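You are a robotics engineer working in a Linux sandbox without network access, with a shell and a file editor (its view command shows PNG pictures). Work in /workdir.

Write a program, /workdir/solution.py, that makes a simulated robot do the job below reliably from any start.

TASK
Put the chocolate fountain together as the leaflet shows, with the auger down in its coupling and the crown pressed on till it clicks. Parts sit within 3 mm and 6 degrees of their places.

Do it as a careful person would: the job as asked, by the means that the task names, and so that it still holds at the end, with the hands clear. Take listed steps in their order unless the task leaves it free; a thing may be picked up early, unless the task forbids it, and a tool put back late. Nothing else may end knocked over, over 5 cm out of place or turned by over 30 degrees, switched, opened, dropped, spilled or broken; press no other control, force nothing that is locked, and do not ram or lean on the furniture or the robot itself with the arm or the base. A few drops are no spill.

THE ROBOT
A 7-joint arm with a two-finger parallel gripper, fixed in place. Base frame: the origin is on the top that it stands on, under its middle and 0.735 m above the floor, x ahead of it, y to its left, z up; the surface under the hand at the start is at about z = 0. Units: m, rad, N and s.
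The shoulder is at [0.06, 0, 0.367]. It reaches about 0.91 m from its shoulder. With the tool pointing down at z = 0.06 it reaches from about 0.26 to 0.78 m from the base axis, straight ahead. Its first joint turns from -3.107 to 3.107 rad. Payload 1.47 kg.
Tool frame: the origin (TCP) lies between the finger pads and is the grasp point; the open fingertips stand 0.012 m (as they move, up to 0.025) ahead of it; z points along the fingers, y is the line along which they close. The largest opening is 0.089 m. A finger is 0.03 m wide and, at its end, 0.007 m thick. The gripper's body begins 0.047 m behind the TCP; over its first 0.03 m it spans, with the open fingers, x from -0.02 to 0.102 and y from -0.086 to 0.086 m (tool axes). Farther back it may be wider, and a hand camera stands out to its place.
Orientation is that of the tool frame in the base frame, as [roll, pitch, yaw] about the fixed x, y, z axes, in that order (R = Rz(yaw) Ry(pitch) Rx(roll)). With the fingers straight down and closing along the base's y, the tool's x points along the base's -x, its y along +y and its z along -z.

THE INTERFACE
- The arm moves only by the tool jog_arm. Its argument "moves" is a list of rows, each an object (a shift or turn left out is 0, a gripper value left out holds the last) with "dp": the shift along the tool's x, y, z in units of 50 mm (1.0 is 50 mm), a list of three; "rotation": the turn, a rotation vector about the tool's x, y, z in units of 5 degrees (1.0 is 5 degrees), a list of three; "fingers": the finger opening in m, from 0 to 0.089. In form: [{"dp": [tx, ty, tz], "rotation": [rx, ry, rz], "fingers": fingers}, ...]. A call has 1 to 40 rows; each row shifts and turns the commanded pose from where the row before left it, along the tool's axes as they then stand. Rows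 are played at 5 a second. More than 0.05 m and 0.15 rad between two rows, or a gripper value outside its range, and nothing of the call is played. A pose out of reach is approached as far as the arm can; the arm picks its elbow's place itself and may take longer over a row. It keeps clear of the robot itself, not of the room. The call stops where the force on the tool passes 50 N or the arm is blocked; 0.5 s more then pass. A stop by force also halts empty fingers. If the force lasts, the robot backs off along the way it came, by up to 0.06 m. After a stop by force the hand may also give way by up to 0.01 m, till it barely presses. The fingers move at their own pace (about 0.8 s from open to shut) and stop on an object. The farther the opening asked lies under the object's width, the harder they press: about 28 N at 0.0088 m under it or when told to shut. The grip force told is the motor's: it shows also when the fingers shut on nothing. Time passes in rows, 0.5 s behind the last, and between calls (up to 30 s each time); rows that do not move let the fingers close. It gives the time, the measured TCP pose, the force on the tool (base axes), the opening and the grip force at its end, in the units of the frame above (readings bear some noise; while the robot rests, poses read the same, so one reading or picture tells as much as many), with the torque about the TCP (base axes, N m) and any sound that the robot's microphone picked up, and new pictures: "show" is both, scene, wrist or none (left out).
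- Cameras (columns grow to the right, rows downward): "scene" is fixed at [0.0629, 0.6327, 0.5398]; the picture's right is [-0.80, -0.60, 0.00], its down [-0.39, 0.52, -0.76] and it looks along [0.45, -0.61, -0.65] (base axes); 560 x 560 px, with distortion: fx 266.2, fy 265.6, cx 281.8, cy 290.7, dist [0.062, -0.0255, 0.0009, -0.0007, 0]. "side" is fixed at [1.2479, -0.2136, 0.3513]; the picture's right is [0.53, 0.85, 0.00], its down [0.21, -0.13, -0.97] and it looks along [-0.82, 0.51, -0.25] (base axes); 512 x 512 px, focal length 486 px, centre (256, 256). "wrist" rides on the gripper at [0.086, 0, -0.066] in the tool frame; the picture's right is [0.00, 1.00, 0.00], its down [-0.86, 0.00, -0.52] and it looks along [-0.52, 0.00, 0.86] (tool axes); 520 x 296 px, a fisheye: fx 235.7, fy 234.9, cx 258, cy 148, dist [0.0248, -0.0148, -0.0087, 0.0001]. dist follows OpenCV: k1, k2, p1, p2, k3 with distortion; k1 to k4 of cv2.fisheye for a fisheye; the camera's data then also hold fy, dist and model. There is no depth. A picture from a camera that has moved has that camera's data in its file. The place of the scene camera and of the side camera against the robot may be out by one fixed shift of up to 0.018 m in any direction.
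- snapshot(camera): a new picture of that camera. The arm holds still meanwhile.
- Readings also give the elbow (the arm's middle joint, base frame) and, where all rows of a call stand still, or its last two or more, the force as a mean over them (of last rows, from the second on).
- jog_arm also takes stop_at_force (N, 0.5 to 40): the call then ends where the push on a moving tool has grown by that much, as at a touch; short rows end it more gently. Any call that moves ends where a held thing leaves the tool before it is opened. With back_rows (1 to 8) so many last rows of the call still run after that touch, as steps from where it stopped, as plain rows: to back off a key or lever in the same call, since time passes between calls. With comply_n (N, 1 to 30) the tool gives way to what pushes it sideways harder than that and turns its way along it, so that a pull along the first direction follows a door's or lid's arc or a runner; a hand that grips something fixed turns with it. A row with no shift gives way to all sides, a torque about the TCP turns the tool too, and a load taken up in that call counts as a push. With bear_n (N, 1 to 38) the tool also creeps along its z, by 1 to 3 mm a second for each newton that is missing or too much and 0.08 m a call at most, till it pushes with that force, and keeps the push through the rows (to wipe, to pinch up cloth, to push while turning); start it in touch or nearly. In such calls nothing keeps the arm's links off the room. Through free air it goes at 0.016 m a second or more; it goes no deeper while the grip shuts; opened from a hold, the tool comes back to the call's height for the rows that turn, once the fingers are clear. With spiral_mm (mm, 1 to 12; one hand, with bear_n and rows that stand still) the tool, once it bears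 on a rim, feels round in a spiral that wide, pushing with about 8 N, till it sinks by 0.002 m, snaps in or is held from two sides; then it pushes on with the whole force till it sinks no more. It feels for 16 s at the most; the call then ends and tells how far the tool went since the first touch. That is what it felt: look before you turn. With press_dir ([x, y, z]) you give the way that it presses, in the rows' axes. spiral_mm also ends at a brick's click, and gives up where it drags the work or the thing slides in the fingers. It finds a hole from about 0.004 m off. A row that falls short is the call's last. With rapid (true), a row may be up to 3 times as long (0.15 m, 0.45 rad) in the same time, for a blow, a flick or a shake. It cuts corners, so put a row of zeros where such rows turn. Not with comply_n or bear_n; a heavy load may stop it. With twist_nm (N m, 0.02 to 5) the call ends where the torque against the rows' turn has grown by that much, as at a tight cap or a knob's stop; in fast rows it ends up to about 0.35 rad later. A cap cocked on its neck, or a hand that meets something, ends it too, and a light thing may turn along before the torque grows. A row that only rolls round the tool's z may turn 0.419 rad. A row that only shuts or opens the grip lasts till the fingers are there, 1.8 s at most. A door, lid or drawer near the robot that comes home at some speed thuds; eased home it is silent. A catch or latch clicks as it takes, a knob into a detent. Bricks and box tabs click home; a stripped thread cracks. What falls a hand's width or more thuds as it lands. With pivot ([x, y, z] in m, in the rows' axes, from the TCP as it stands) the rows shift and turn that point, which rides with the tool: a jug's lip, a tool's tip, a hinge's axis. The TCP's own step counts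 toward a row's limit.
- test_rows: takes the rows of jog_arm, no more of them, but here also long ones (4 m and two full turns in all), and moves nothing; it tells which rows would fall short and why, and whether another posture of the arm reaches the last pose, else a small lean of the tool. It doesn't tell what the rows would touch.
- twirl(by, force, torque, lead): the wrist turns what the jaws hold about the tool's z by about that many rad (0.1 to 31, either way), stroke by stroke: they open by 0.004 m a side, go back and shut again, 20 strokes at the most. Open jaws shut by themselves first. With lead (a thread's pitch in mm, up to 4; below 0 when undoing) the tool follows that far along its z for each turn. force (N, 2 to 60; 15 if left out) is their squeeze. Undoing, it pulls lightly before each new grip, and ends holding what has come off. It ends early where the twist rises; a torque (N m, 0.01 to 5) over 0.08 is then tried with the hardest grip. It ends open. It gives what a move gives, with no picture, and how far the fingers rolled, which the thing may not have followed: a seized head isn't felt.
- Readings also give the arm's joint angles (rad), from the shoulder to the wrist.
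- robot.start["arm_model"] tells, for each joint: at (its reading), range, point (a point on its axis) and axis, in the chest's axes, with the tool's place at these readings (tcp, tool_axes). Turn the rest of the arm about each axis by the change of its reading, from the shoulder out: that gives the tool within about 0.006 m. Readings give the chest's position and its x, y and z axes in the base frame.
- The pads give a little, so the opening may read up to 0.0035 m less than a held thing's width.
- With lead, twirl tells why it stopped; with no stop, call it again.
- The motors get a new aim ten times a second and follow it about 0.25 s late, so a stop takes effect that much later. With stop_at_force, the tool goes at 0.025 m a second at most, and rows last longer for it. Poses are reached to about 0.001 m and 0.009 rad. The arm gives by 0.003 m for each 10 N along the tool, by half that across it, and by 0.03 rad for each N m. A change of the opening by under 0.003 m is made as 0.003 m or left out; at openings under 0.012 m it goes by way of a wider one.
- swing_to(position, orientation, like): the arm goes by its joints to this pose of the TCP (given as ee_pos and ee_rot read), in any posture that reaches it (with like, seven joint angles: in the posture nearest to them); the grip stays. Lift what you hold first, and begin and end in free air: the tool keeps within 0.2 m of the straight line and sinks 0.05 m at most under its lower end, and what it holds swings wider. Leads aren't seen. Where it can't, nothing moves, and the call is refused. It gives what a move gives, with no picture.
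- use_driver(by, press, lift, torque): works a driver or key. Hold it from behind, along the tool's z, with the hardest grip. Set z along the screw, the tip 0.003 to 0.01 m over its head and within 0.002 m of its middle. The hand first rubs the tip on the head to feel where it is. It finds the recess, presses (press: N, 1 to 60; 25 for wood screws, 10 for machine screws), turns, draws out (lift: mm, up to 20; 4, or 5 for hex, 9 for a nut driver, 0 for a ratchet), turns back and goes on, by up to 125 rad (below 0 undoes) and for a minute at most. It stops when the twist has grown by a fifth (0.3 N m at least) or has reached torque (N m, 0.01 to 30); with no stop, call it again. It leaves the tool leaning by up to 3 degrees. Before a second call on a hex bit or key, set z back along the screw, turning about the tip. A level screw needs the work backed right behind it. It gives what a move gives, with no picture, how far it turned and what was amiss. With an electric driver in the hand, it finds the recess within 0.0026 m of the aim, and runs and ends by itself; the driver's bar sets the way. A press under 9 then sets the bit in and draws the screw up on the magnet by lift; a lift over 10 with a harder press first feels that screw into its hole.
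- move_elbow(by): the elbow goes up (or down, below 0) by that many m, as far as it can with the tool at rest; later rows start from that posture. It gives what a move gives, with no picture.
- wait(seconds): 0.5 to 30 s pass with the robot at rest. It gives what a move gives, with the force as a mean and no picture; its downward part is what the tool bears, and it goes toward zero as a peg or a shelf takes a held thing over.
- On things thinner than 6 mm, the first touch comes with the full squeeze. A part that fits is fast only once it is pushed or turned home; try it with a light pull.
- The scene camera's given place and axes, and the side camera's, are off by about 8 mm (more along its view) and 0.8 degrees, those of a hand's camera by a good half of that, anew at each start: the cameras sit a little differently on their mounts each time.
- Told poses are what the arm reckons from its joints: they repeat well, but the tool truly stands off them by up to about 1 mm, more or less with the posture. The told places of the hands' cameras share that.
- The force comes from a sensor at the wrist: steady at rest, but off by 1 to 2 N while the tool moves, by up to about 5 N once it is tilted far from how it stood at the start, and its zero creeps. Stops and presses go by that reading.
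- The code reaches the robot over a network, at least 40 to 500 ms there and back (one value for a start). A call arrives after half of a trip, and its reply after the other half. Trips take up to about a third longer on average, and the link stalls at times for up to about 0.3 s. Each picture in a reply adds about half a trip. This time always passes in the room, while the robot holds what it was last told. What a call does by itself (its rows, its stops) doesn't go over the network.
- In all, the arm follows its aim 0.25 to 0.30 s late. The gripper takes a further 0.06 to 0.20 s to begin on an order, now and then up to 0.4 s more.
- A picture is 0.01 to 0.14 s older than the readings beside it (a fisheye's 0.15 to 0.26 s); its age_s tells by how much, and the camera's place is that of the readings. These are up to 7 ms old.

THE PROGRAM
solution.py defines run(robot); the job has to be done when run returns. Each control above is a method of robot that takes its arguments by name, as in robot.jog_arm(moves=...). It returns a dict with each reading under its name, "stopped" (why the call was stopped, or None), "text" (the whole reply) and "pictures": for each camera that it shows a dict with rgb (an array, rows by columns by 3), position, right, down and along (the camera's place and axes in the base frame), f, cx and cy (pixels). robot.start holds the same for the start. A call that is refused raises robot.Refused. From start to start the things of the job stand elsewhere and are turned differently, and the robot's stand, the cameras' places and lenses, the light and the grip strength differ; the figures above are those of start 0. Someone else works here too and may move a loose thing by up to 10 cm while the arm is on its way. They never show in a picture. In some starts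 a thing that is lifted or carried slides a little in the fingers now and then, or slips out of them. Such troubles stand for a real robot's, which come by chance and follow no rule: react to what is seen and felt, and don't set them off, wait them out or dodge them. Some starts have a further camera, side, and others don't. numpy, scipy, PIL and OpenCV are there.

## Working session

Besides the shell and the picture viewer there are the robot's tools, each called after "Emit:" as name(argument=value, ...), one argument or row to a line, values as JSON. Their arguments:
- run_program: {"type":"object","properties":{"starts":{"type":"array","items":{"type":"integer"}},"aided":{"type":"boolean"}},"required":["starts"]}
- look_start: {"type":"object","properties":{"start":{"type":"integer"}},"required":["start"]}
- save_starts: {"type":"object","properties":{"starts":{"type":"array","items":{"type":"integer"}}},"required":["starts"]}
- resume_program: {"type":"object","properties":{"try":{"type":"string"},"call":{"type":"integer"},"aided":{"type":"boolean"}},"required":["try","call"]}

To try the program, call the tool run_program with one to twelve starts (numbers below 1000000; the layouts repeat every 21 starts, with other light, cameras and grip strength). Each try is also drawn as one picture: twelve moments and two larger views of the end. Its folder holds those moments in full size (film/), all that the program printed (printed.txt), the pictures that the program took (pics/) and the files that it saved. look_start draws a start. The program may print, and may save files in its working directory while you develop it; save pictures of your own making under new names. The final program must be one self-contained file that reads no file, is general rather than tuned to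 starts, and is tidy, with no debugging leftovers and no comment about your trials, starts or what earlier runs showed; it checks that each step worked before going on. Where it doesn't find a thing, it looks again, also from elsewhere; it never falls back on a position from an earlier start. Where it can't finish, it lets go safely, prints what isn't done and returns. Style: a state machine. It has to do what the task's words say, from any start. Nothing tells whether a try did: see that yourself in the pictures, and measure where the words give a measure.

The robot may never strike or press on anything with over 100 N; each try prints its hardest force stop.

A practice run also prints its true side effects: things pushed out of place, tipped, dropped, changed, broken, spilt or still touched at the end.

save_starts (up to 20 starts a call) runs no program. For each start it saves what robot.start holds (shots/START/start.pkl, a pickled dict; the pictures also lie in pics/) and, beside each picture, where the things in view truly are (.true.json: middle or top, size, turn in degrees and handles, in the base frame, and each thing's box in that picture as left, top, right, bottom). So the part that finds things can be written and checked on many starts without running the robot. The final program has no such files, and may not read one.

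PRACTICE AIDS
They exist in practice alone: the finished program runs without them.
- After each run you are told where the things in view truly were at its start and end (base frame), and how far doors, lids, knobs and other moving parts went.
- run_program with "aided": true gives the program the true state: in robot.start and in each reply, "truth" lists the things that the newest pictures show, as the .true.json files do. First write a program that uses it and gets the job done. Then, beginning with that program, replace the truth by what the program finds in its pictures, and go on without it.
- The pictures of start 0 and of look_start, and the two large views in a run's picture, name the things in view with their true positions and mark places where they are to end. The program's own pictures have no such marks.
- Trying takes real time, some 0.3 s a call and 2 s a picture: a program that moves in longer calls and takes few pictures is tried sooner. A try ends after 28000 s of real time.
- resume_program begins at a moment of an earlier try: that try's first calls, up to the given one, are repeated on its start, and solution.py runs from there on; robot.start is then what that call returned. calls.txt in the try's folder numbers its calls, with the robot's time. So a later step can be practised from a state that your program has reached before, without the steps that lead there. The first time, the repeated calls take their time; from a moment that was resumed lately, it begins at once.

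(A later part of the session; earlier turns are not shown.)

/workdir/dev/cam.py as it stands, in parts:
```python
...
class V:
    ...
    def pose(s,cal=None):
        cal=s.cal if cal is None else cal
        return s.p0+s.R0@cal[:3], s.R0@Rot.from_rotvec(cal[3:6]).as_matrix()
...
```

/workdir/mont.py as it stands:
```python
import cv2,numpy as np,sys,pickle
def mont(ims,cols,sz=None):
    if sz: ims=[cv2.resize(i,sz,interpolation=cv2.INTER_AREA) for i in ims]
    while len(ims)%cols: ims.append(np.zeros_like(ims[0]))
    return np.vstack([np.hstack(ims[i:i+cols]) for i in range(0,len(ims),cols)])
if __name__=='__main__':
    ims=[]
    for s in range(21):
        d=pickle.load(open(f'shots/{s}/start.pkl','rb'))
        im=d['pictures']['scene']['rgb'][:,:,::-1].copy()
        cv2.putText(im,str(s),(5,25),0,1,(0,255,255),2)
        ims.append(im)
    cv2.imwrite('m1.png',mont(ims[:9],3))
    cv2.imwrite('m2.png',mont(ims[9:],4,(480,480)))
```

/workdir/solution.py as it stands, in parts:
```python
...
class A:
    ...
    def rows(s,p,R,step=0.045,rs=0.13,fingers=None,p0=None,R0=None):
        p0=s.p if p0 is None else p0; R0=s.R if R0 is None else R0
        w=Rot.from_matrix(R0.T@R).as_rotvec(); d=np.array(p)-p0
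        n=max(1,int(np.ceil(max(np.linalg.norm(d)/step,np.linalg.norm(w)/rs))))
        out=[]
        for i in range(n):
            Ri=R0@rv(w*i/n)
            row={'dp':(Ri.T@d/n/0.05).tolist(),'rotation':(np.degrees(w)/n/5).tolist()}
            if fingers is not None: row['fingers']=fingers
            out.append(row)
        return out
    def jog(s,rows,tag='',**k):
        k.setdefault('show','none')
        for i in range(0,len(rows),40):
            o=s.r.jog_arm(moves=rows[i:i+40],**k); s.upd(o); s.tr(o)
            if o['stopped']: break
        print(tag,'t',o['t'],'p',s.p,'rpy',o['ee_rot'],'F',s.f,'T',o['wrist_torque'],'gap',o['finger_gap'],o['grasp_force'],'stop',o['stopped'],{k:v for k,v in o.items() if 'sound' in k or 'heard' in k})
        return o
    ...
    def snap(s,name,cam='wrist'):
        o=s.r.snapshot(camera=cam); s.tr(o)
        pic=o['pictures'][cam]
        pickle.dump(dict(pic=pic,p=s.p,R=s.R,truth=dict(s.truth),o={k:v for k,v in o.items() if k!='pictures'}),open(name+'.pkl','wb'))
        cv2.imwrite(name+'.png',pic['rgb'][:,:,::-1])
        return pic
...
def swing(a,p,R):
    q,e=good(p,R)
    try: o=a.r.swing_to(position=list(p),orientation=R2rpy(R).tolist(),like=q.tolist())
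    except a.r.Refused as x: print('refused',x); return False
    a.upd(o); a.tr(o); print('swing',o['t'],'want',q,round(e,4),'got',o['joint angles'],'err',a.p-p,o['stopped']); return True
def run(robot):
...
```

View /workdir/m1.png

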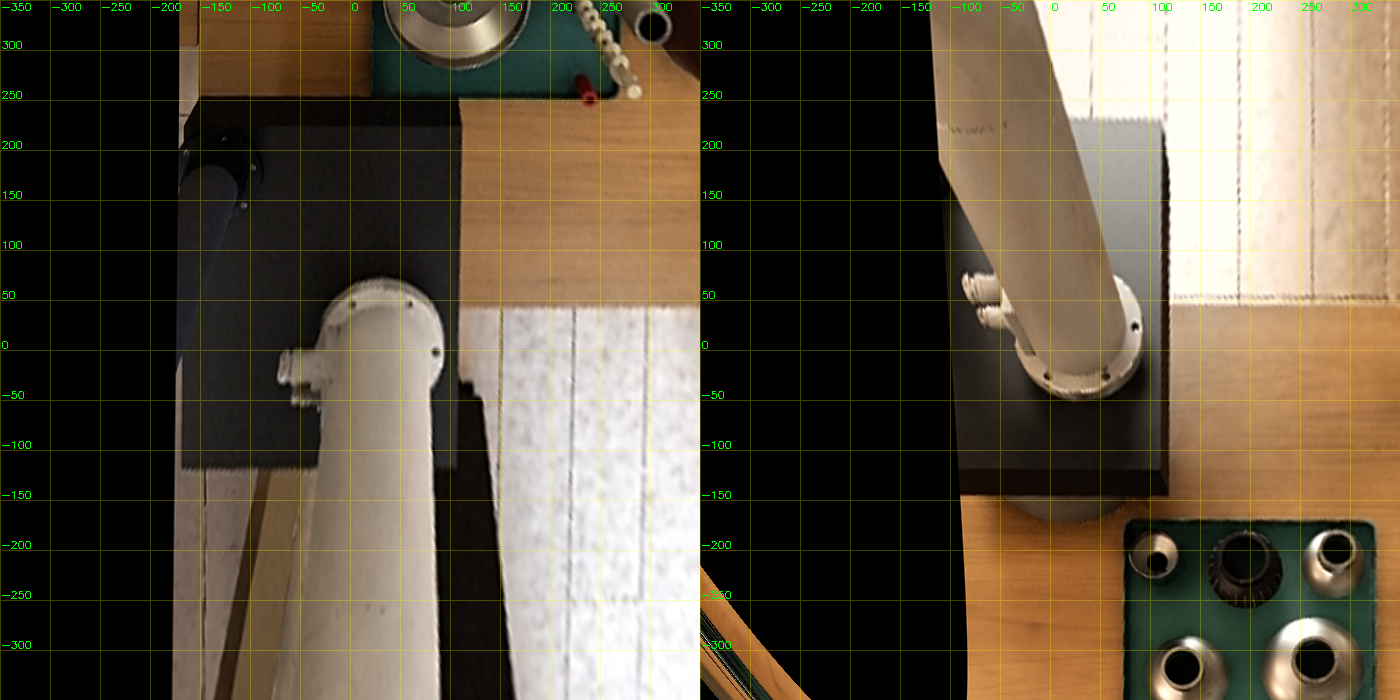

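```bash
cd /workdir; mkdir -p src; cat > src/00_head.py <<'E'
"""Puts the chocolate fountain together in the order of its leaflet."""
from dataclasses import dataclass

import cv2
import numpy as np
from scipy.optimize import least_squares
from scipy.spatial.transform import Rotation

UP = np.array([0.0, 0.0, 1.0])


class Trouble(Exception):
    """A step did not work; the state machine decides how to go on."""


def turn(vector):
    return Rotation.from_rotvec(vector).as_matrix()


def turn_vector(matrix):
    return Rotation.from_matrix(matrix).as_rotvec()


def level(angle):
    return np.array([np.cos(angle), np.sin(angle), 0.0])


def wrap(angle, period=2 * np.pi):
    return (angle + period / 2) % period - period / 2


def at_height(place, z):
    return np.array([place[0], place[1], z])


def flat_distance(a, b):
    return float(np.hypot(a[0] - b[0], a[1] - b[1]))


def tool_axes(heading, lean):
    """Tool axes with the camera toward `heading` and the fingers leaning that way by `lean`."""
    x = np.cos(lean) * level(heading) + np.sin(lean) * UP
    z = np.sin(lean) * level(heading) - np.cos(lean) * UP
    return np.column_stack([x, np.cross(z, x), z])


E
cat > src/20_arm.py <<'E'
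# ---------------------------------------------------------------- the arm and the room

OPEN = 0.089
PAD_HALF_WIDTH = 0.015
CAMERA_IN_TOOL = np.array([0.086, 0.0, -0.066])
# Balls (x, y, z, radius in tool axes) that cover the gripper's body, linkage, rear box and camera.
HAND_BALLS = np.array(
    [(0, y, z, r) for y in (-0.027, 0, 0.027) for z, r in ((-0.069, 0.027), (-0.1, 0.031), (-0.135, 0.036))]
    + [(0, y, -0.056, 0.014) for y in (-0.069, 0.069)]
    + [(-0.045, y, z, 0.015) for y in (-0.009, 0.009) for z in (-0.089, -0.11)]
    + [(0.09, 0, -0.081, 0.022), (0.06, 0, -0.1, 0.009), (0, 0, -0.175, 0.04)])
PLATE = np.array([[-0.15, -0.128, 0.065], [0.137, 0.222, 0.103]])
ROBOT_POSTS = [(0.06, 0.0, 0.066, 0.0, 0.43), (-0.11, 0.18, 0.04, 0.0, 1.2)]


def fingertip(gap):
    """How far the fingertips stand ahead of the TCP; they swing forward as they close."""
    return 0.012 + np.sqrt(0.055 ** 2 - (0.0355 - (OPEN - gap) / 2) ** 2) - 0.042


def finger_balls(gap):
    tip = fingertip(gap)
    return np.array([(x, side * (gap / 2 + out), tip - back, r) for side in (-1, 1)
                     for x, out, back, r in ((-0.009, 0.003, 0.006, 0.008), (0.009, 0.003, 0.006, 0.008),
                                             (0, 0.008, 0.025, 0.014), (0, 0.01, 0.047, 0.014))])


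class Chain:
    """Kinematics of the arm for many postures at once."""

    def __init__(self, start):
        model, chest = start["arm_model"], np.array(start["chest position"])
        self.zero = np.array(model["at"])
        self.low, self.high = np.array(model["range"]).T
        self.points = np.array(model["point"]) + chest
        self.axes = np.array(model["axis"]) / np.linalg.norm(model["axis"], axis=1)[:, None]
        self.tcp = np.array(model["tcp"]) + chest
        self.tool = Rotation.from_matrix(np.array(model["tool_axes"]).T).as_matrix()
        self.shoulder = self.points[0]

    def forward(self, joints):
        """TCP, tool axes, joint points and joint axes of each posture."""
        joints = np.atleast_2d(joints)
        rot, shift = np.tile(np.eye(3), (len(joints), 1, 1)), np.zeros((len(joints), 3))
        points, axes = [], []
        for point, axis, angle in zip(self.points, self.axes, (joints - self.zero).T):
            points.append(rot @ point + shift)
            axes.append(rot @ axis)
            rot = rot @ turn(np.outer(angle, axis))
            shift = points[-1] - rot @ point
        return rot @ self.tcp + shift, rot @ self.tool, np.stack(points, 1), np.stack(axes, 1)

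    def solve(self, places, axes, seeds, rounds=30):
        """Postures near the seeds, with the third joint kept, and whether each reaches its pose."""
        joints = np.array(seeds, float)
        for _ in range(rounds):
            tcp, tool, points, joint_axes = self.forward(joints)
            error = np.hstack([places - tcp, 0.3 * turn_vector(axes @ tool.transpose(0, 2, 1))])
            columns = np.concatenate([np.cross(joint_axes, tcp[:, None] - points), 0.3 * joint_axes], 2)
            columns[:, 2] = 0
            normal = columns.transpose(0, 2, 1) @ columns + 5e-5 * np.eye(6)
            step = (columns @ np.linalg.solve(normal, error[..., None]))[..., 0]
            step /= np.maximum(1, np.abs(step).max(1, keepdims=True) / 0.5)
            joints = np.clip(joints + step, self.low + 0.05, self.high - 0.05)
        return joints, np.linalg.norm(error, axis=1) < 5e-4

    def seeds(self, place):
        away = place - self.shoulder
        azimuth = np.arctan2(away[1], away[0])
        return [(azimuth, 0.4, 0, 1.8, *wrist) for wrist in
                ((0, 0.9, 0), (1.2, 0.9, 1), (-1.2, 0.9, -1), (0, 1.2, 2.4), (0, 1.2, -2.4), (0, -0.6, 0))]

    def strain(self, joints):
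        """A cost that grows near joint limits, a stretched elbow and a straight wrist."""
        room = np.minimum(joints - self.low, self.high - joints).min(-1)
        return (4 * np.maximum(0, 0.4 - room) + 3 * np.maximum(0, 0.95 - joints[..., 3])
                + 2 * np.maximum(0, 0.35 - np.abs(joints[..., 5])) + 0.3 * (joints[..., 5] < 0))

    @staticmethod
    def link_balls(tool, points, axes):
        """Balls over the wrist (the first three), the forearm and the elbow."""
        wrist, knee = points[:, 4], points[:, 6] - 0.097 * tool[:, :, 2]
        centres = [(knee + points[:, 6]) / 2, knee, wrist]
        centres += [wrist - back * axes[:, 4] for back in (0.06, 0.12, 0.18, 0.24, 0.3)] + [points[:, 3]]
        return np.stack(centres, 1), np.array([0.042, 0.048, 0.065, 0.06, 0.052, 0.052, 0.055, 0.06, 0.075])


def post_gaps(centres, posts):
    """Distances from points to the nearest of some upright cylinders (x, y, radius, foot, top)."""
    if not posts:
        return np.full(centres.shape[:-1], 1.0)
    x, y, radius, foot, top = np.array(posts).T
    side = np.hypot(centres[..., :1] - x, centres[..., 1:2] - y) - radius
    above = np.maximum(centres[..., 2:] - top, foot - centres[..., 2:])
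    outside = np.hypot(np.maximum(side, 0), np.maximum(above, 0))
    return (outside + np.minimum(np.maximum(side, above), 0)).min(-1)


@dataclass
class Room:
    """What the arm has to keep clear of."""
    posts: list
    work: list
    leaflet: tuple = None

    def gaps(self, centres, with_work=True):
        gaps = post_gaps(centres, self.posts + (self.work if with_work else []))
        beyond = np.maximum(PLATE[0] - centres, centres - PLATE[1])
        gaps = np.minimum(gaps, np.linalg.norm(np.maximum(beyond, 0), axis=-1) + np.minimum(beyond.max(-1), 0))
        if self.leaflet is not None:
            foot, back = self.leaflet
            depth, z = (centres - foot) @ back, centres[..., 2]
            board = np.maximum(0.45 * z - 0.89 * depth, z - 0.275)
            gaps = np.minimum(gaps, np.minimum(board, 0.24 - depth))
        return gaps


class Arm:
    """Moves the robot and plans clear ways for it."""

    def __init__(self, robot):
        self.robot, self.chain = robot, Chain(robot.start)
        self.load = np.zeros((0, 4))
        self.read(robot.start)
        self.aim = self.place, self.axes

    def read(self, reply):
        self.reply = reply
        self.place = np.array(reply["ee_pos"])
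        self.axes = Rotation.from_euler("xyz", reply["ee_rot"]).as_matrix()
        self.joints = np.array(reply["joint angles"])
        self.force = np.array(reply["force"])
        self.gap = reply["finger_gap"]

    # ---- planning

    def clearance(self, joints, room, gap=None, at_work=False, loaded=True):
        """The least free room of each posture. At work, the hand may touch what it works on."""
        tcp, tool, points, axes = self.chain.forward(joints)
        links, link_radii = self.chain.link_balls(tool, points, axes)
        balls = np.vstack([HAND_BALLS, finger_balls(self.gap if gap is None else gap)])
        balls = np.vstack([balls, self.load]) if loaded else balls
        hand = tcp[:, None] + balls[:, :3] @ tool.transpose(0, 2, 1)
        lifted = len(HAND_BALLS) if at_work else len(balls)
        gaps = [room.gaps(links) - link_radii, links[..., 2] - link_radii,
                post_gaps(links[:, :3], ROBOT_POSTS) - link_radii[:3],
                post_gaps(links, ROBOT_POSTS[1:]) - link_radii,
                room.gaps(hand, not at_work) - balls[:, 3], post_gaps(hand, ROBOT_POSTS) - balls[:, 3],
                (hand[..., 2] - balls[:, 3])[:, :lifted]]
        return np.hstack(gaps).min(1)

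    def postures(self, routes, room, costs=0.0, gap=None, at_work=True, least=0.002):
        """Ranks routes (lists of tool poses) and returns (route number, first posture), best first."""
        seeds = np.array([self.chain.seeds(route[0][0]) for route in routes])
        which = np.repeat(np.arange(len(routes)), seeds.shape[1])
        joints = seeds.reshape(-1, 7)
        cost = np.broadcast_to(costs, len(routes))[which].astype(float)
        free, strain, first = np.ones(len(which)), np.zeros(len(which)), None
        for stage in range(len(routes[0])):
            places = np.array([routes[k][stage][0] for k in which])
            axes = np.array([routes[k][stage][1] for k in which])
            before = joints
            joints, good = self.chain.solve(places, axes, joints, 15 if stage else 35)
            free = np.minimum(free, self.clearance(joints, room, gap, at_work))
            strain = np.maximum(strain, self.chain.strain(joints))
            good &= free > least
            if stage:
                good &= np.abs(joints - before).max(1) < 0.9
            else:
                first = joints
            which, joints, cost, free, strain, first = (v[good] for v in (which, joints, cost, free, strain, first))
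            if not len(which):
                return []
        cost += strain + 60 * np.maximum(0, 0.025 - free) + 0.06 * np.abs(first - self.joints).sum(1)
        ranked, seen = [], set()
        for k in np.argsort(cost):
            key = which[k], tuple(np.round(first[k], 1))
            if key not in seen:
                seen.add(key)
                ranked.append((which[k], first[k]))
        return ranked

    def raised(self, joints, rise):
        """A posture with the tool higher up, drawn in or out as far as that takes."""
        tcp, tool, _, _ = self.chain.forward(joints)
        out = at_height(tcp[0] - self.chain.shoulder, 0)
        places = tcp + rise * UP + np.outer([0, -0.06, 0.06, -0.12, 0.12, -0.2], out / np.linalg.norm(out))
        found, good = self.chain.solve(places, np.repeat(tool, len(places), 0), np.tile(joints, (len(places), 1)))
        good &= self.chain.strain(found) < self.chain.strain(joints) + 0.5
        return found[good][0] if good.any() else joints

    def way_to(self, goal, room):
        """Postures that lead to the goal, as low as the things in the way allow."""
        rises = (0, 0.05, 0.1, 0.16, 0.23, 0.3)
        ups, downs = ([self.raised(end, rise) if rise else end for rise in rises] for end in (self.joints, goal))
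        wanted = min(0.025, self.clearance(np.array([self.joints, goal]), room).min() - 0.002)
        best = -1.0, None
        for i, j in sorted(np.ndindex(len(rises), len(rises)), key=sum):
            way = [self.joints] + [ups[i]] * (i > 0) + [downs[j]] * (j > 0) + [goal]
            legs = [np.linspace(a, b, 3 + int(np.abs(b - a).max() / 0.05)) for a, b in zip(way, way[1:])]
            joints = np.vstack(legs)
            tcp = self.chain.forward(joints)[0]
            from_ends = np.minimum(*(np.linalg.norm(tcp - tcp[end], axis=1) for end in (0, -1)))
            spare = (self.clearance(joints, room) - np.minimum(0.025, wanted + 0.2 * from_ends)).min()
            if spare >= 0:
                return way[1:]
            best = max(best, (spare, way[1:]), key=lambda entry: entry[0])
        if best[0] < -0.012:
            raise Trouble("no clear way for the arm")
        return best[1]

    # ---- moving

    def travel(self, goal, room):
        """Swings to a posture, in legs short enough to stay on the checked way."""
        for corner in self.way_to(goal, room):
            start = self.joints
            tcp = self.chain.forward(np.linspace(start, corner, 9))[0]
            bow = np.linalg.norm(tcp - np.linspace(tcp[0], tcp[-1], 9), axis=1).max()
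            sag = min(tcp[0, 2], tcp[-1, 2]) - tcp[:, 2].min()
            legs = 1 + int(np.sqrt(max(bow / 0.08, sag / 0.025)))
            for joints in np.linspace(start, corner, legs + 1)[1:]:
                self.swing(joints)

    def swing(self, joints):
        tcp, tool, _, _ = self.chain.forward(joints)
        try:
            reply = self.robot.swing_to(position=tcp[0].tolist(), like=joints.tolist(),
                                        orientation=Rotation.from_matrix(tool[0]).as_euler("xyz").tolist())
        except self.robot.Refused as refusal:
            raise Trouble(f"the arm refused a swing: {refusal}") from None
        self.read(reply)
        self.aim = tcp[0], tool[0]
        if reply["stopped"]:
            self.aim = self.place, self.axes
            raise Trouble(f"a swing was stopped: {reply['stopped']}")

    @staticmethod
    def row(start, end):
        return {"dp": (start[1].T @ (end[0] - start[0]) / 0.05).tolist(),
                "rotation": (np.degrees(turn_vector(start[1].T @ end[1])) / 5).tolist()}

    def rows_to(self, place, axes, step):
        shift, spin = place - self.aim[0], turn_vector(self.aim[1].T @ axes)
        count = 1 + int(max(np.linalg.norm(shift) / step, np.linalg.norm(spin) / 0.1))
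        poses = [(self.aim[0] + shift * s, self.aim[1] @ turn(spin * s)) for s in np.linspace(0, 1, count + 1)]
        return [self.row(a, b) for a, b in zip(poses, poses[1:])]

    def can_follow(self, poses):
        """Asks the robot whether it could jog through these poses from here."""
        poses = [self.aim] + list(poses)
        reply = self.robot.test_rows(moves=[self.row(a, b) for a, b in zip(poses, poses[1:])])
        return "would fall short" not in reply

    def jog(self, rows, **options):
        self.read(self.robot.jog_arm(moves=rows, show="none", **options))
        return self.reply["stopped"]

    def move(self, place, axes=None, step=0.03, **options):
        """A straight move; returns why it was stopped, or None."""
        axes = self.aim[1] if axes is None else axes
        rows = self.rows_to(place, axes, max(step, np.linalg.norm(place - self.aim[0]) / 38))
        stopped = self.jog(rows, **options)
        astray = stopped or "comply_n" in options or np.linalg.norm(self.place - place) > 0.004
        self.aim = (self.place, self.axes) if astray else (np.array(place), axes)
        return stopped

    def shift(self, by, **options):
        return self.move(self.aim[0] + by, **options)

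    def fingers(self, gap):
        self.jog([{"fingers": float(np.clip(gap, 0, OPEN))}] * 2)

    def rest(self, seconds=0.5):
        self.read(self.robot.wait(seconds=seconds))
        self.force = np.array(self.reply.get("mean force", self.reply["force"]))

    def bring(self, point, target, axes=None, within=0.0003, tries=6):
        """Brings a point that rides with the tool to a target, against the play of the joints."""
        axes = self.aim[1] if axes is None else axes
        self.move(target - axes @ point, axes, step=0.015)
        for _ in range(tries):
            error = target - self.place - self.axes @ point
            if np.hypot(error[0], error[1]) < within and abs(error[2]) < 0.001:
                break
            self.shift(0.7 * error)

    def bear(self, force, seconds=1.0, **options):
        """Presses straight down with a force."""
        down = (self.aim[1].T @ -UP).tolist()
        stopped = self.jog([{}] * int(5 * seconds), bear_n=force, press_dir=down, **options)
        self.aim = self.place, self.axes
        return stopped


E
cat > dev/m_common.py <<'E'
np.set_printoptions(precision=4,suppress=True,linewidth=200)
import pickle
NAMES={'chocolate fountain base':'base','fountain basin':'basin','drive coupling':'coupling','auger':'auger','fountain tower':'tower','lump sieve':'sieve','large tier':'large','medium tier':'medium','small tier':'small','fountain crown':'crown','chocolate fountain leaflet':'leaflet'}
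class Log:
    def __init__(s,r): s.r=r; s.start=r.start; s.Refused=r.Refused; s.T={}; s.n=0; s.tr(r.start); s.verbose=False
    def tr(s,o):
        for t in o.get('truth') or []:
            if t['name'] in NAMES: s.T[NAMES[t['name']]]=t
    def __getattr__(s,n):
        def f(**k):
            o=getattr(s.r,n)(**k); s.n+=1; s.tr(o)
            known=('t','ee_pos','ee_rot','force','mean force','wrist_torque','finger_gap','grasp_force','joint angles','elbow','chest position','chest axes','stopped','text','pictures','truth','taken',"joints allow a turn about the tool's z of")
            ex={a:b for a,b in o.items() if a not in known}
            opt={a:b for a,b in k.items() if a not in('moves','show','position','orientation','like','press_dir')}
            if 'ee_pos' in o: print(f"  #{s.n} {n[:5]} {opt or ''} t{o['t']} p{o['ee_pos']} F{o['force']} g{o['finger_gap']}",o['stopped'] or '',ex or '')
            elif ex: print(f'  #{s.n}',n,ex)
            return o
        return f
# name: (grip width, depth of grip below top, height, radius)
G=dict(basin=(0.058,0.0335,0.038,0.083),coupling=(0.018,0.017,0.026,0.009),auger=(0.013,0.015,0.133,0.011),tower=(0.033,0.03,0.16,0.0245),sieve=(0.060,0.009,0.025,0.045),large=(0.054,0.009,0.03,0.062),medium=(0.049,0.009,0.03,0.05),small=(0.0435,0.009,0.03,0.039),crown=(0.056,0.011,0.029,0.028))
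def mkroom(r,skip):
    posts=[];work=[]; b=r.T['base']['centre']
    for n,t in r.T.items():
        if n=='leaflet': continue
        p=(t['centre'][0],t['centre'][1],t['size'][0]/2,*t['foot_top_z'])
        (work if n in skip or ('fountain' in skip and flat_distance(p,b)<0.02) else posts).append(p)
    y=np.radians(r.T['base']['yaw']); back=level(y+np.pi/2)
    return Room(posts,work,(at_height(b,0)+0.175*back,back))
def grip_point(w,lean):
    t=np.tan(abs(lean))+1e-6; s=np.clip(0.002*(1/t-t),-0.004,0.015)*(1 if lean>=0 else -1)
    corner=np.array([-PAD_HALF_WIDTH*(1 if lean>=0 else -1),0,fingertip(w)])
    return corner+s*np.array([np.cos(lean),0,np.sin(lean)])
def snap(r,a,name,cam='wrist'):
    o=r.snapshot(camera=cam); pic=o['pictures'][cam]
    pickle.dump(dict(pic=pic,p=a.place,R=a.axes,truth=dict(r.T)),open(name+'.pkl','wb')); cv2.imwrite(name+'.png',pic['rgb'][:,:,::-1])
def show(r,n):
    t=r.T[n]; print('TRUTH',n,t['centre'],'yaw',t['yaw'],'tilt',t['tilt'],t['foot_top_z'])
def choose(r,a,routes,room,costs=0.0,gap=None):
    for k,q in a.postures(routes,room,costs,gap)[:6]:
        try: a.travel(q,room)
        except Trouble as e: print('trouble',e); continue
        if a.can_follow(routes[k][1:]): print('q',q); return k
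    raise Trouble('no posture')
def pick(r,a,n,leans,heads=None):
    w,dep,h,rad=G[n]; t=r.T[n]; g=at_height(t['centre'],t['foot_top_z'][1]-dep); room=mkroom(r,[n]); gap=min(OPEN,w+0.02)
    opts=[(hd,np.radians(l)) for l in leans for hd in (np.radians(np.arange(0,360,15)) if heads is None else heads)]
    routes=[]
    for hd,l in opts:
        R=tool_axes(hd,l); p=g-R@grip_point(w,l); routes.append([(p+UP*(dep+0.04),R),(p,R)])
    a.load=np.zeros((0,4)); a.fingers(gap)
    k=choose(r,a,routes,room,[0.3*leans.index(round(np.degrees(l))) for _,l in opts],gap); hd,l=opts[k]; R=routes[k][0][1]; gp=grip_point(w,l)
    print('PICK',n,np.degrees([hd,l])); a.rest(); snap(r,a,n+'_pre'); t=r.T[n]; g=at_height(t['centre'],t['foot_top_z'][1]-dep)
    a.move(g-R@gp+UP*0.012,R); a.bring(gp,g,R,0.0005,3); a.fingers(w-0.012); a.rest()
    foot=a.axes.T@(at_height(g,t['foot_top_z'][0])-a.place); up=a.axes.T@UP
    a.shift(UP*0.05); a.rest(); snap(r,a,n+'_held'); show(r,n); print('expect',a.place+a.axes@(foot+up*h/2))
    a.load=np.array([(*(foot+up*z+rr*(np.cos(b)*np.array([0,1,0])+np.sin(b)*np.cross(up,[0,1,0]))),0.012) for z in np.linspace(0.012,h-0.01,2+int(h/0.04)) for rr in (max(0,rad-0.012),) for b in np.arange(12)*np.pi/6])
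    return foot,up,hd,l
def carry(r,a,n,foot,l,z_hover,z_seat,heads=None,off=(0,0)):
    b=np.array(r.T['base']['centre'][:2])+off; room=mkroom(r,['fountain',n]); room.work=[p for p in room.work if flat_distance(p,b)<0.02]
    heads=np.radians(np.arange(0,360,15)) if heads is None else heads
    routes=[[(at_height(b,z)-tool_axes(hd,l)@foot,tool_axes(hd,l)) for z in (z_hover,(z_hover+z_seat)/2,z_seat)] for hd in heads]
    k=choose(r,a,routes,room); print('CARRY',n,np.degrees(heads[k])); a.rest(); snap(r,a,n+'_hover'); show(r,n)
    return b,routes[k][0][1]
def fz(a,foot): return a.place+a.axes@foot
def release(r,a,n,up=0.05):
    a.fingers(G[n][0]+0.015); a.load=np.zeros((0,4)); a.shift(UP*up); a.rest(); snap(r,a,n+'_done'); show(r,n); show(r,'base')
E
cat > dev/m1.py <<'E'
def run(robot):
    r=Log(robot); a=Arm(r)
    def lower(foot,b,R,z0,z1,f=4):
        a.bring(foot,at_height(b,z0),R); print('foot',fz(a,foot))
        a.move(at_height(b,z1-0.003)-R@foot+(a.aim[0]+R@foot-at_height(b,z0))*[1,1,0],R,step=0.003,stop_at_force=f); print('foot',fz(a,foot))
    foot,up,hd,l=pick(r,a,'basin',[30,15,0,40])
    b,R=carry(r,a,'basin',foot,l,0.13,0.075); lower(foot,b,R,0.104,0.075)
    a.bear(8,1,spiral_mm=3); print('foot',fz(a,foot)); print(a.reply['text']); release(r,a,'basin')
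    q=np.arange(4)*np.pi/2; yb=np.radians(r.T['base']['yaw'])
    foot,up,hd,l=pick(r,a,'coupling',[30,15,0,40],np.radians(r.T['coupling']['yaw'])+q)
    b,R=carry(r,a,'coupling',foot,l,0.135,0.087,yb+q); lower(foot,b,R,0.102,0.087)
    a.bear(8,1,spiral_mm=3); print('foot',fz(a,foot)); print(a.reply['text']); release(r,a,'coupling')
    foot,up,hd,l=pick(r,a,'auger',[30,15,0,40],np.radians(r.T['auger']['yaw'])+q)
    b,R=carry(r,a,'auger',foot,l,0.14,0.1,yb+q); lower(foot,b,R,0.116,0.1)
    a.bear(8,1,spiral_mm=3); print('foot',fz(a,foot)); print(a.reply['text']); release(r,a,'auger')
E
cat src/00_head.py src/20_arm.py dev/m_common.py dev/m1.py > solution.py
```

```text
(no output)
```

Emit:
run_program(
  starts=[0],
  aided=true,
)

```text
start 0: the program ran to its end; ended at 129 s after 89 calls; force stops 0; side effects: none; picture: runs/009_start0/film.png
truly, at the start (base frame, m): chocolate fountain base middle [0.46, 0.26, 0.05], turned 0.0 degrees; fountain basin middle [0.138, 0.307, 0.023], turned 0.0 degrees; drive coupling middle [0.296, 0.179, 0.017], turned -6.0 degrees; auger middle [0.29, 0.282, 0.071], turned 0.0 degrees; fountain tower middle [0.29, 0.362, 0.084], turned 0.0 degrees; lump sieve middle [0.736, 0.219, 0.017], turned 0.0 degrees; large tier middle [0.655, 0.337, 0.019], turned 0.0 degrees; medium tier middle [0.805, 0.347, 0.019], turned 0.0 degrees; small tier middle [0.63, 0.212, 0.019], turned 0.0 degrees; fountain crown middle [0.838, 0.217, 0.019], turned 0.0 degrees; basin tray middle [0.19, 0.287, 0.008], turned 0.0 degrees; chocolate fountain leaflet middle [0.459, 0.542, 0.133], turned -4.0 degrees
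truly, at the end (base frame, m): chocolate fountain base middle [0.46, 0.26, 0.05], turned 0.0 degrees; fountain basin middle [0.46, 0.26, 0.094], turned 0.0 degrees; drive coupling middle [0.46, 0.26, 0.1], turned 1.0 degrees; auger middle [0.46, 0.26, 0.168], turned 2.0 degrees; fountain tower middle [0.29, 0.362, 0.084], turned 0.0 degrees; lump sieve middle [0.736, 0.219, 0.017], turned 0.0 degrees; large tier middle [0.655, 0.337, 0.019], turned 0.0 degrees; medium tier middle [0.805, 0.347, 0.019], turned 0.0 degrees; small tier middle [0.63, 0.212, 0.019], turned 0.0 degrees; fountain crown middle [0.838, 0.217, 0.019], turned 0.0 degrees; chocolate fountain leaflet middle [0.459, 0.542, 0.133], turned -4.0 degrees; basin tray middle [0.19, 0.287, 0.008], turned 0.0 degrees; tier tray middle [0.73, 0.287, 0.006], turned 0.0 degrees
truly, parts that move: kitchen tap lever turns from 0 (shut) to 40 (open) degrees: -0 at the start, -0 to -0 on the way, -0 at the end; kitchen tap spout turns from 0 (shut) to 60 (open) degrees: 0 at the start, 0 to 0 on the way, 0 at the end
 g0.0128  
TRUTH auger [0.291, 0.282, 0.121] yaw 0.0 tilt 0 [0.055, 0.188]
expect [0.2896 0.2818 0.1215]
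  #67 swing  t95.4 p[0.2895, 0.2793, 0.2529] F[0.0, -0.2, -0.6] g0.0128  
trouble the arm refused a swing: it found no way there; nothing moved
  #68 swing  t97.0 p[0.2895, 0.2794, 0.3532] F[0.2, 0.0, -0.2] g0.0128  
trouble the arm refused a swing: it found no way there; nothing moved
trouble the arm refused a swing: it found no way there; nothing moved
  #69 swing  t100.0 p[0.4593, 0.2584, 0.2877] F[0.2, -0.4, -0.3] g0.0128  
  #70 test_rows {'every row is in reach': ''}
q [ 0.2635  0.3983  0.      1.7419 -2.5094 -0.956   1.4731]
CARRY auger 90.0
  #71 wait {'seconds': 0.5} t101.5 p[0.4593, 0.2583, 0.2876] F[0.1, -0.3, 0.0] g0.0128  
TRUTH auger [0.46, 0.26, 0.207] yaw 0.0 tilt 0 [0.141, 0.274]
  #73 jog_a  t103.8 p[0.4601, 0.2581, 0.2638] F[0.4, 0.1, -0.3] g0.0128  
  #74 jog_a  t104.8 p[0.4598, 0.2583, 0.2624] F[0.4, 0.1, -0.1] g0.0128  
foot [0.4601 0.2601 0.1152]
  #75 jog_a {'stop_at_force': 4} t107.1 p[0.4597, 0.2585, 0.248] F[0.0, 0.1, 0.7] g0.0128 stopped in row 7: the force on the tool changed by as much as was asked; the commanded pose now lies on the row's line, as far along as the tool got {'stopped in row 7': "the force on the tool changed by as much as was asked; the commanded pose now lies on the row's line, as far along as the tool got"}
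foot [0.4599 0.2606 0.1008]
  #76 jog_a {'bear_n': 8, 'spiral_mm': 3} t124.5 p[0.4593, 0.2611, 0.2464] F[-1.5, -1.3, 8.5] g0.0128  {'the tool went since the first touch': [-0.0006, 0.0026, -0.0014]}
foot [0.4599 0.2629 0.0992]
t: 124.5
ee_pos: [0.4593, 0.2611, 0.2464]
ee_rot: [3.14, -0.522, 1.559]
force: [-1.5, -1.3, 8.5]
mean force: [-0.37, -0.24, 7.58]
wrist_torque: [-0.1, 0.21, 0.0]
finger_gap: 0.0128
grasp_force: 28.3
joint angles: [0.312, 0.445, -0.068, 1.81, -2.423, -0.876, 1.367]
elbow: [0.2259, 0.05, 0.6089]
joints allow a turn about the tool's z of: [1.92, -4.887]
the tool went since the first touch: [-0.0006, 0.0026, -0.0014]
chest position: [-0.0, -0.0001, 0.3669]
chest axes: [[1.0, 0.0, 0.0001], [0.0, 1.0, 0.0001], [-0.0001, -0.0001, 1.0]]
  #77 jog_a  t126.5 p[0.4593, 0.2608, 0.2466] F[0.1, -0.2, -0.2] g0.0275  
  #78 jog_a  t127.7 p[0.4591, 0.262, 0.2921] F[0.1, 0.1, -0.3] g0.0275  
  #79 wait {'seconds': 0.5} t128.9 p[0.4593, 0.2621, 0.2919] F[0.1, 0.0, -0.3] g0.0275  
TRUTH auger [0.46, 0.26, 0.168] yaw 2.0 tilt 0 [0.101, 0.234]
TRUTH base [0.46, 0.26, 0.05] yaw 0.0 tilt 0 [0.0, 0.099]
```

```bash
cd /workdir; head -75 runs/009_start0/printed.txt | grep -v "^t:\|^ee_\|^force\|^wrist\|^finger\|^grasp\|^joint\|^elbow\|^chest\|^mean\|^the tool\|wait" | cut -c1-150; python3 -c "
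from mont import *
d='runs/009_start0/'
def L(n):
    i=cv2.imread(d+n+'.png')[66:296,140:380]; i=cv2.resize(i,None,fx=1.6,fy=1.6,interpolation=cv2.INTER_CUBIC); cv2.putText(i,n,(5,25),0,.6,(0,255,255),2); return i
cv2.imwrite('m1.png',mont([L(n+'_'+k) for n in 'basin coupling auger'.split() for k in ('pre','held','hover','done')],4))
"
```

```text
  #1 jog_a  t1.3 p[0.4141, 0.1559, 0.3041] F[0.0, 0.1, 0.1] g0.0781  
  #2 swing  t4.1 p[0.391, 0.4915, 0.3839] F[0.2, -0.3, 0.1] g0.0781  
  #3 swing  t6.8 p[0.1376, 0.3071, 0.2075] F[0.5, -0.2, -0.1] g0.0781  
  #4 swing  t8.0 p[0.1379, 0.3072, 0.1076] F[0.3, 0.0, -0.1] g0.0781  
  #5 test_rows {'every row is in reach': ''}
q [ 1.72    0.654   0.      2.0634  2.5933 -0.8484 -0.4434]
PICK basin [330.  30.]
  #8 jog_a  t11.2 p[0.1379, 0.307, 0.0458] F[0.3, -0.1, -0.5] g0.0781  
  #9 jog_a  t12.2 p[0.1384, 0.3067, 0.0343] F[0.3, 0.1, -0.1] g0.0781  
  #10 jog_a  t14.0 p[0.1383, 0.3066, 0.0342] F[0.1, -0.7, -0.1] g0.0587  
  #12 jog_a  t16.4 p[0.1379, 0.3065, 0.0844] F[0.1, 0.1, -1.8] g0.0587  
TRUTH basin [0.139, 0.308, 0.073] yaw 0.0 tilt 0 [0.054, 0.092]
expect [0.1377 0.307  0.0728]
  #15 swing  t19.5 p[0.1378, 0.3061, 0.2441] F[0.3, -0.7, -2.2] g0.0587  
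  #16 swing  t21.5 p[0.4134, 0.3741, 0.2449] F[0.1, -0.2, -2.3] g0.0587  
trouble the arm refused a swing: it found no way there; nothing moved
trouble the arm refused a swing: it found no way there; nothing moved
trouble the arm refused a swing: it found no way there; nothing moved
  #17 swing  t23.9 p[0.4609, 0.2596, 0.1608] F[0.2, 0.0, -2.1] g0.0587  
  #18 test_rows {'every row is in reach': ''}
q [ 0.9177  0.6448  0.      1.7975  2.3682 -0.7891 -1.1177]
CARRY basin 330.0
TRUTH basin [0.462, 0.261, 0.15] yaw 0.0 tilt 0 [0.13, 0.17]
  #21 jog_a  t26.9 p[0.4601, 0.2597, 0.1339] F[0.3, -0.3, -1.8] g0.0587  
foot [0.4599 0.2598 0.1037]
  #22 jog_a {'stop_at_force': 4} t29.3 p[0.4603, 0.26, 0.1164] F[0.2, -0.3, 0.0] g0.0587 stopped in row 9: the force on the tool changed by as much as
foot [0.4601 0.2601 0.0862]
  #23 jog_a {'bear_n': 8, 'spiral_mm': 3} t33.1 p[0.458, 0.2594, 0.1042] F[-0.1, 0.1, 0.8] g0.0587 stopped in row 5: it sank and bears again, or is he
foot [0.4578 0.2594 0.074 ]
stopped in row 5: it sank and bears again, or is held from two sides; the commanded pose is now the measured one
  #24 jog_a  t34.5 p[0.458, 0.2595, 0.1041] F[0.2, 0.2, 0.3] g0.0724  
  #25 jog_a  t35.6 p[0.4577, 0.2595, 0.1543] F[-0.1, -0.3, -0.4] g0.0724  
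TRUTH basin [0.46, 0.26, 0.094] yaw 0.0 tilt 0 [0.075, 0.113]
TRUTH base [0.46, 0.26, 0.05] yaw 0.0 tilt 0 [0.0, 0.099]
  #28 jog_a  t39.0 p[0.458, 0.2593, 0.1541] F[0.1, 0.0, -0.1] g0.0376  
  #29 swing  t42.4 p[0.6474, 0.2346, 0.2938] F[0.1, 0.1, 0.2] g0.0376  
  #30 swing  t45.7 p[0.2958, 0.1772, 0.1492] F[0.2, -0.1, 0.3] g0.0376  
  #31 swing  t47.3 p[0.2955, 0.1769, 0.0986] F[0.4, 0.6, 0.3] g0.0376  
  #32 test_rows {'every row is in reach': ''}
q [-0.0447  0.3617  0.      2.8513 -1.3888 -0.5322 -0.1412]
PICK coupling [84. 30.]
  #35 jog_a  t50.2 p[0.2957, 0.1778, 0.054] F[0.2, -0.5, 0.2] g0.0376  
  #36 jog_a  t51.2 p[0.2963, 0.1768, 0.0419] F[0.6, -0.2, 0.2] g0.0376  
  #37 jog_a  t52.2 p[0.2955, 0.1776, 0.0419] F[0.2, -0.1, 0.0] g0.0376  
  #38 jog_a  t54.0 p[0.2954, 0.1776, 0.0418] F[0.2, 0.1, 0.0] g0.0185  
  #40 jog_a  t56.5 p[0.2951, 0.1773, 0.0924] F[0.4, 0.1, -0.3] g0.0185  
TRUTH coupling [0.297, 0.178, 0.068] yaw -6.0 tilt 0 [0.055, 0.081]
expect [0.2961 0.1786 0.0677]
trouble the arm refused a swing: it found no way there; nothing moved
  #43 swing  t60.5 p[0.2961, 0.1762, 0.1925] F[-0.4, -0.2, -0.3] g0.0185  
trouble the arm refused a swing: it found no way there; nothing moved
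trouble the arm refused a swing: it found no way there; nothing moved
  #44 swing  t63.0 p[0.4599, 0.2584, 0.1728] F[-0.1, 0.3, -0.3] g0.0185  
```

View /workdir/m1.png

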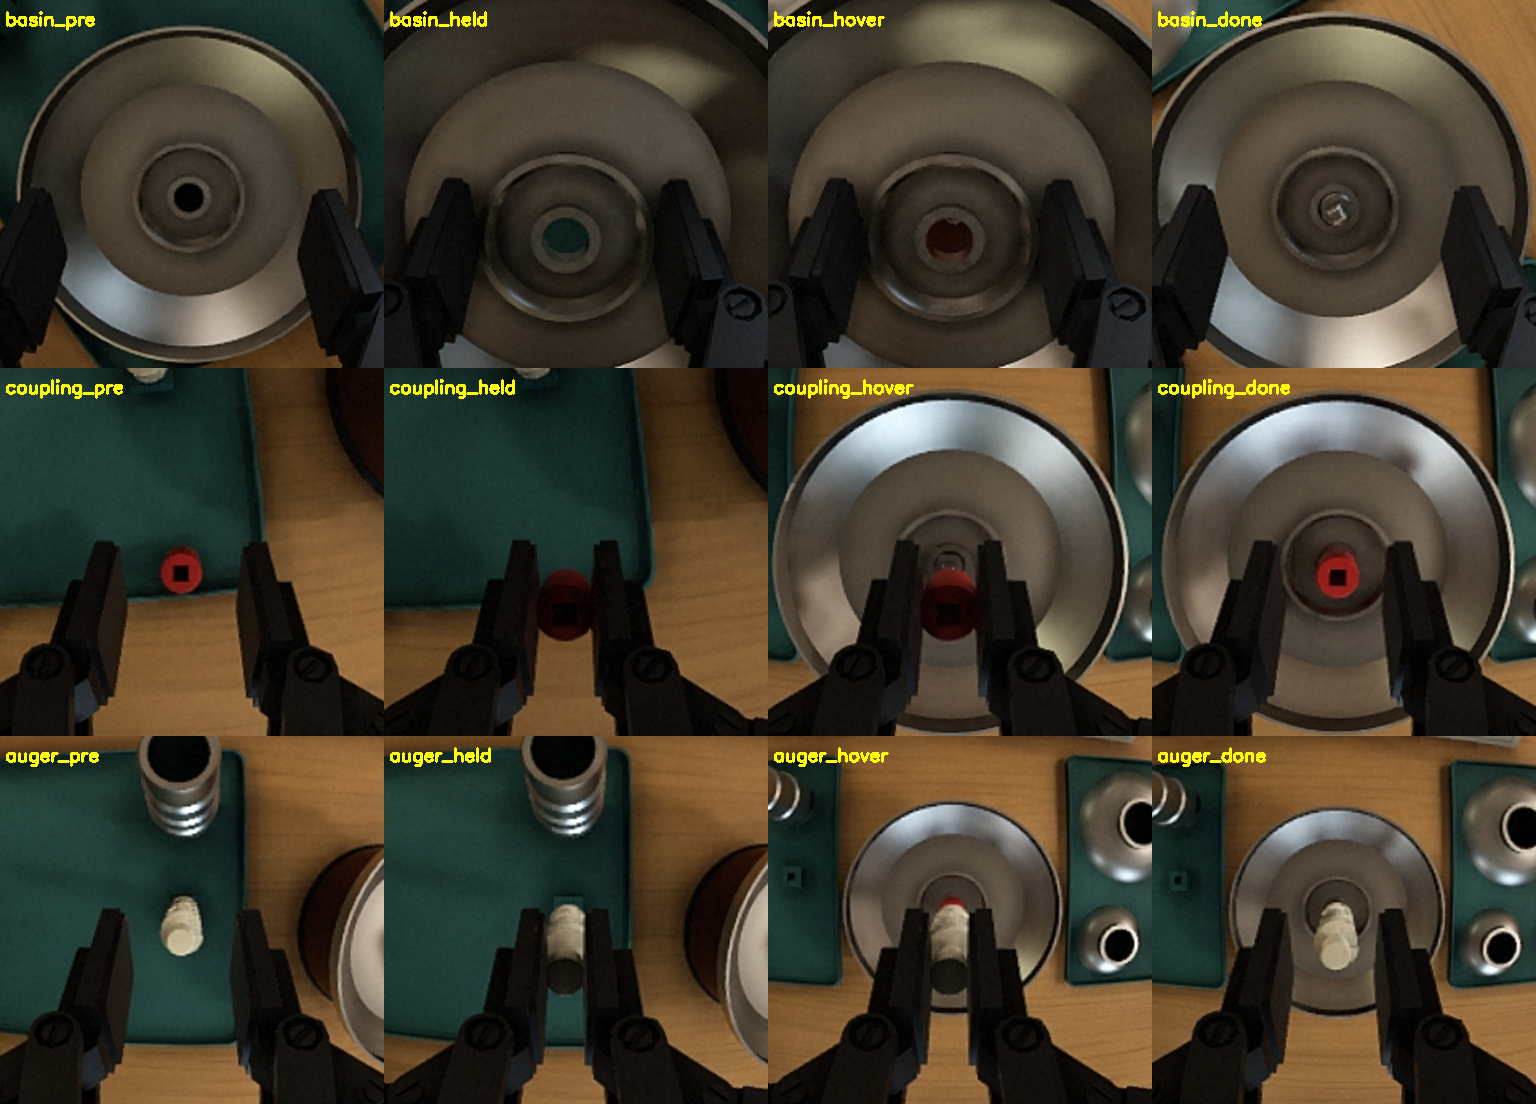

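```bash
cd /workdir; python3 - <<'E'
s=open('dev/m_common.py').read()
s=s.replace("import pickle\n","import pickle,builtins\nLOGF=open('log.txt','w')\ndef print(*a,**k): builtins.print(*a,**k,file=LOGF,flush=True)\n",1)
s=s.replace("""            o=getattr(s.r,n)(**k); s.n+=1; s.tr(o)
""","""            try: o=getattr(s.r,n)(**k)
            except s.Refused as e:
                print('  REFUSED',n,s.q,'->',np.array(k.get('like',[])),np.array(k.get('position',[])),e); raise
            s.n+=1; s.tr(o); s.q=o.get('joint angles',s.__dict__.get('q'))
""")
s=s.replace("ex={a:b for a,b in o.items() if a not in known}","ex={a:b for a,b in o.items() if a not in known and not a.startswith('stopped in') and a!='every row is in reach'}")
s=s.replace("o['stopped'] or ''","(o['stopped'] or '')[:60]")
open('dev/m_common.py','w').write(s)
E
cat > dev/m1.py <<'E'
def run(robot):
    r=Log(robot); a=Arm(r); r.q=a.joints
    def lower(foot,b,R,z0,z1,f=4,**k):
        a.bring(foot,at_height(b,z0),R); print('foot',fz(a,foot))
        a.move(at_height(b,z1-0.003)-R@foot+(a.aim[0]+R@foot-at_height(b,z0))*[1,1,0],R,step=0.003,stop_at_force=f,**k); print('foot',fz(a,foot),'want',z1)
        if fz(a,foot)[2]>z1+0.002:
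            a.bear(8,1,spiral_mm=3); print('foot',fz(a,foot))
    a.shift(UP*0.03)
    for c in('scene','side'): snap(r,a,'s',c)
    foot,up,hd,l=pick(r,a,'tower',[30,15,0,40])
    b,R=carry(r,a,'tower',foot,l,0.25,0.078); lower(foot,b,R,0.238,0.078); release(r,a,'tower')
    for n,z,ls in(('sieve',0.078,[62,66]),('large',0.102,[62,45]),('medium',0.14,[45,35,62]),('small',0.178,[45,30,15])):
        foot,up,hd,l=pick(r,a,n,ls)
        b,R=carry(r,a,n,foot,l,0.255,z); lower(foot,b,R,0.23,z); release(r,a,n,0.0); a.shift(-0.06*a.axes[:,2])
    foot,up,hd,l=pick(r,a,'crown',[30,15,0,40])
    b,R=carry(r,a,'crown',foot,l,0.27,0.225); lower(foot,b,R,0.243,0.225,8)
    for f in (10,20,30,38): a.bear(f,1.5); print('foot',fz(a,foot))
    release(r,a,'crown')
    for c in('scene','side'): snap(r,a,c,c)
    for n in G: show(r,n)
E
sed -i 's/0.3 \* (joints\[..., 5\] < 0)/1.0 * (joints[..., 5] < 0)/' src/20_arm.py
cat src/00_head.py src/20_arm.py dev/m_common.py dev/m1.py > solution.py
```

```text
(no output)
```

Emit:
resume_program(
  try="009_start0",
  call=89,
  aided=true,
)

```text
refused: call: 1 to 80 in that try
```

```bash
cd /workdir; d=$(ls -d runs/* | tail -1); echo $d; grep -v "wait\|TRUTH base" $d/log.txt | cut -c1-200
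```

```text
runs/009_start0grep: runs/009_start0/log.txt: No such file or directory
```

Emit:
resume_program(
  try="009_start0",
  call=80,
  aided=true,
)

```text
start 0: the program ran to its end; ended at 462 s after 199 calls; force stops 0; side effects: none; picture: runs/010_start0/film.png
truly, at the start (base frame, m): chocolate fountain base middle [0.46, 0.26, 0.05], turned 0.0 degrees; fountain basin middle [0.138, 0.307, 0.023], turned 0.0 degrees; drive coupling middle [0.296, 0.179, 0.017], turned -6.0 degrees; auger middle [0.29, 0.282, 0.071], turned 0.0 degrees; fountain tower middle [0.29, 0.362, 0.084], turned 0.0 degrees; lump sieve middle [0.736, 0.219, 0.017], turned 0.0 degrees; large tier middle [0.655, 0.337, 0.019], turned 0.0 degrees; medium tier middle [0.805, 0.347, 0.019], turned 0.0 degrees; small tier middle [0.63, 0.212, 0.019], turned 0.0 degrees; fountain crown middle [0.838, 0.217, 0.019], turned 0.0 degrees; basin tray middle [0.19, 0.287, 0.008], turned 0.0 degrees; chocolate fountain leaflet middle [0.459, 0.542, 0.133], turned -4.0 degrees
truly, at the end (base frame, m): chocolate fountain base middle [0.46, 0.26, 0.05], turned 0.0 degrees; fountain basin middle [0.46, 0.26, 0.094], turned 1.0 degrees; auger middle [0.46, 0.26, 0.168], turned 2.0 degrees; fountain tower middle [0.46, 0.259, 0.159], turned -18.0 degrees; lump sieve middle [0.46, 0.259, 0.092], turned 91.0 degrees; large tier middle [0.46, 0.259, 0.127], turned 12.0 degrees; medium tier middle [0.46, 0.259, 0.164], turned 16.0 degrees; small tier middle [0.46, 0.259, 0.199], turned 42.0 degrees; fountain crown middle [0.46, 0.259, 0.244], turned 45.0 degrees; chocolate fountain leaflet middle [0.459, 0.542, 0.133], turned -4.0 degrees; basin tray middle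 [0.19, 0.287, 0.008], turned 0.0 degrees; tier tray middle [0.73, 0.287, 0.006], turned 0.0 degrees
truly, parts that move: kitchen tap lever turns from 0 (shut) to 40 (open) degrees: -0 at the start, -0 to -0 on the way, -0 at the end; kitchen tap spout turns from 0 (shut) to 60 (open) degrees: 0 at the start, 0 to 0 on the way, 0 at the end
```

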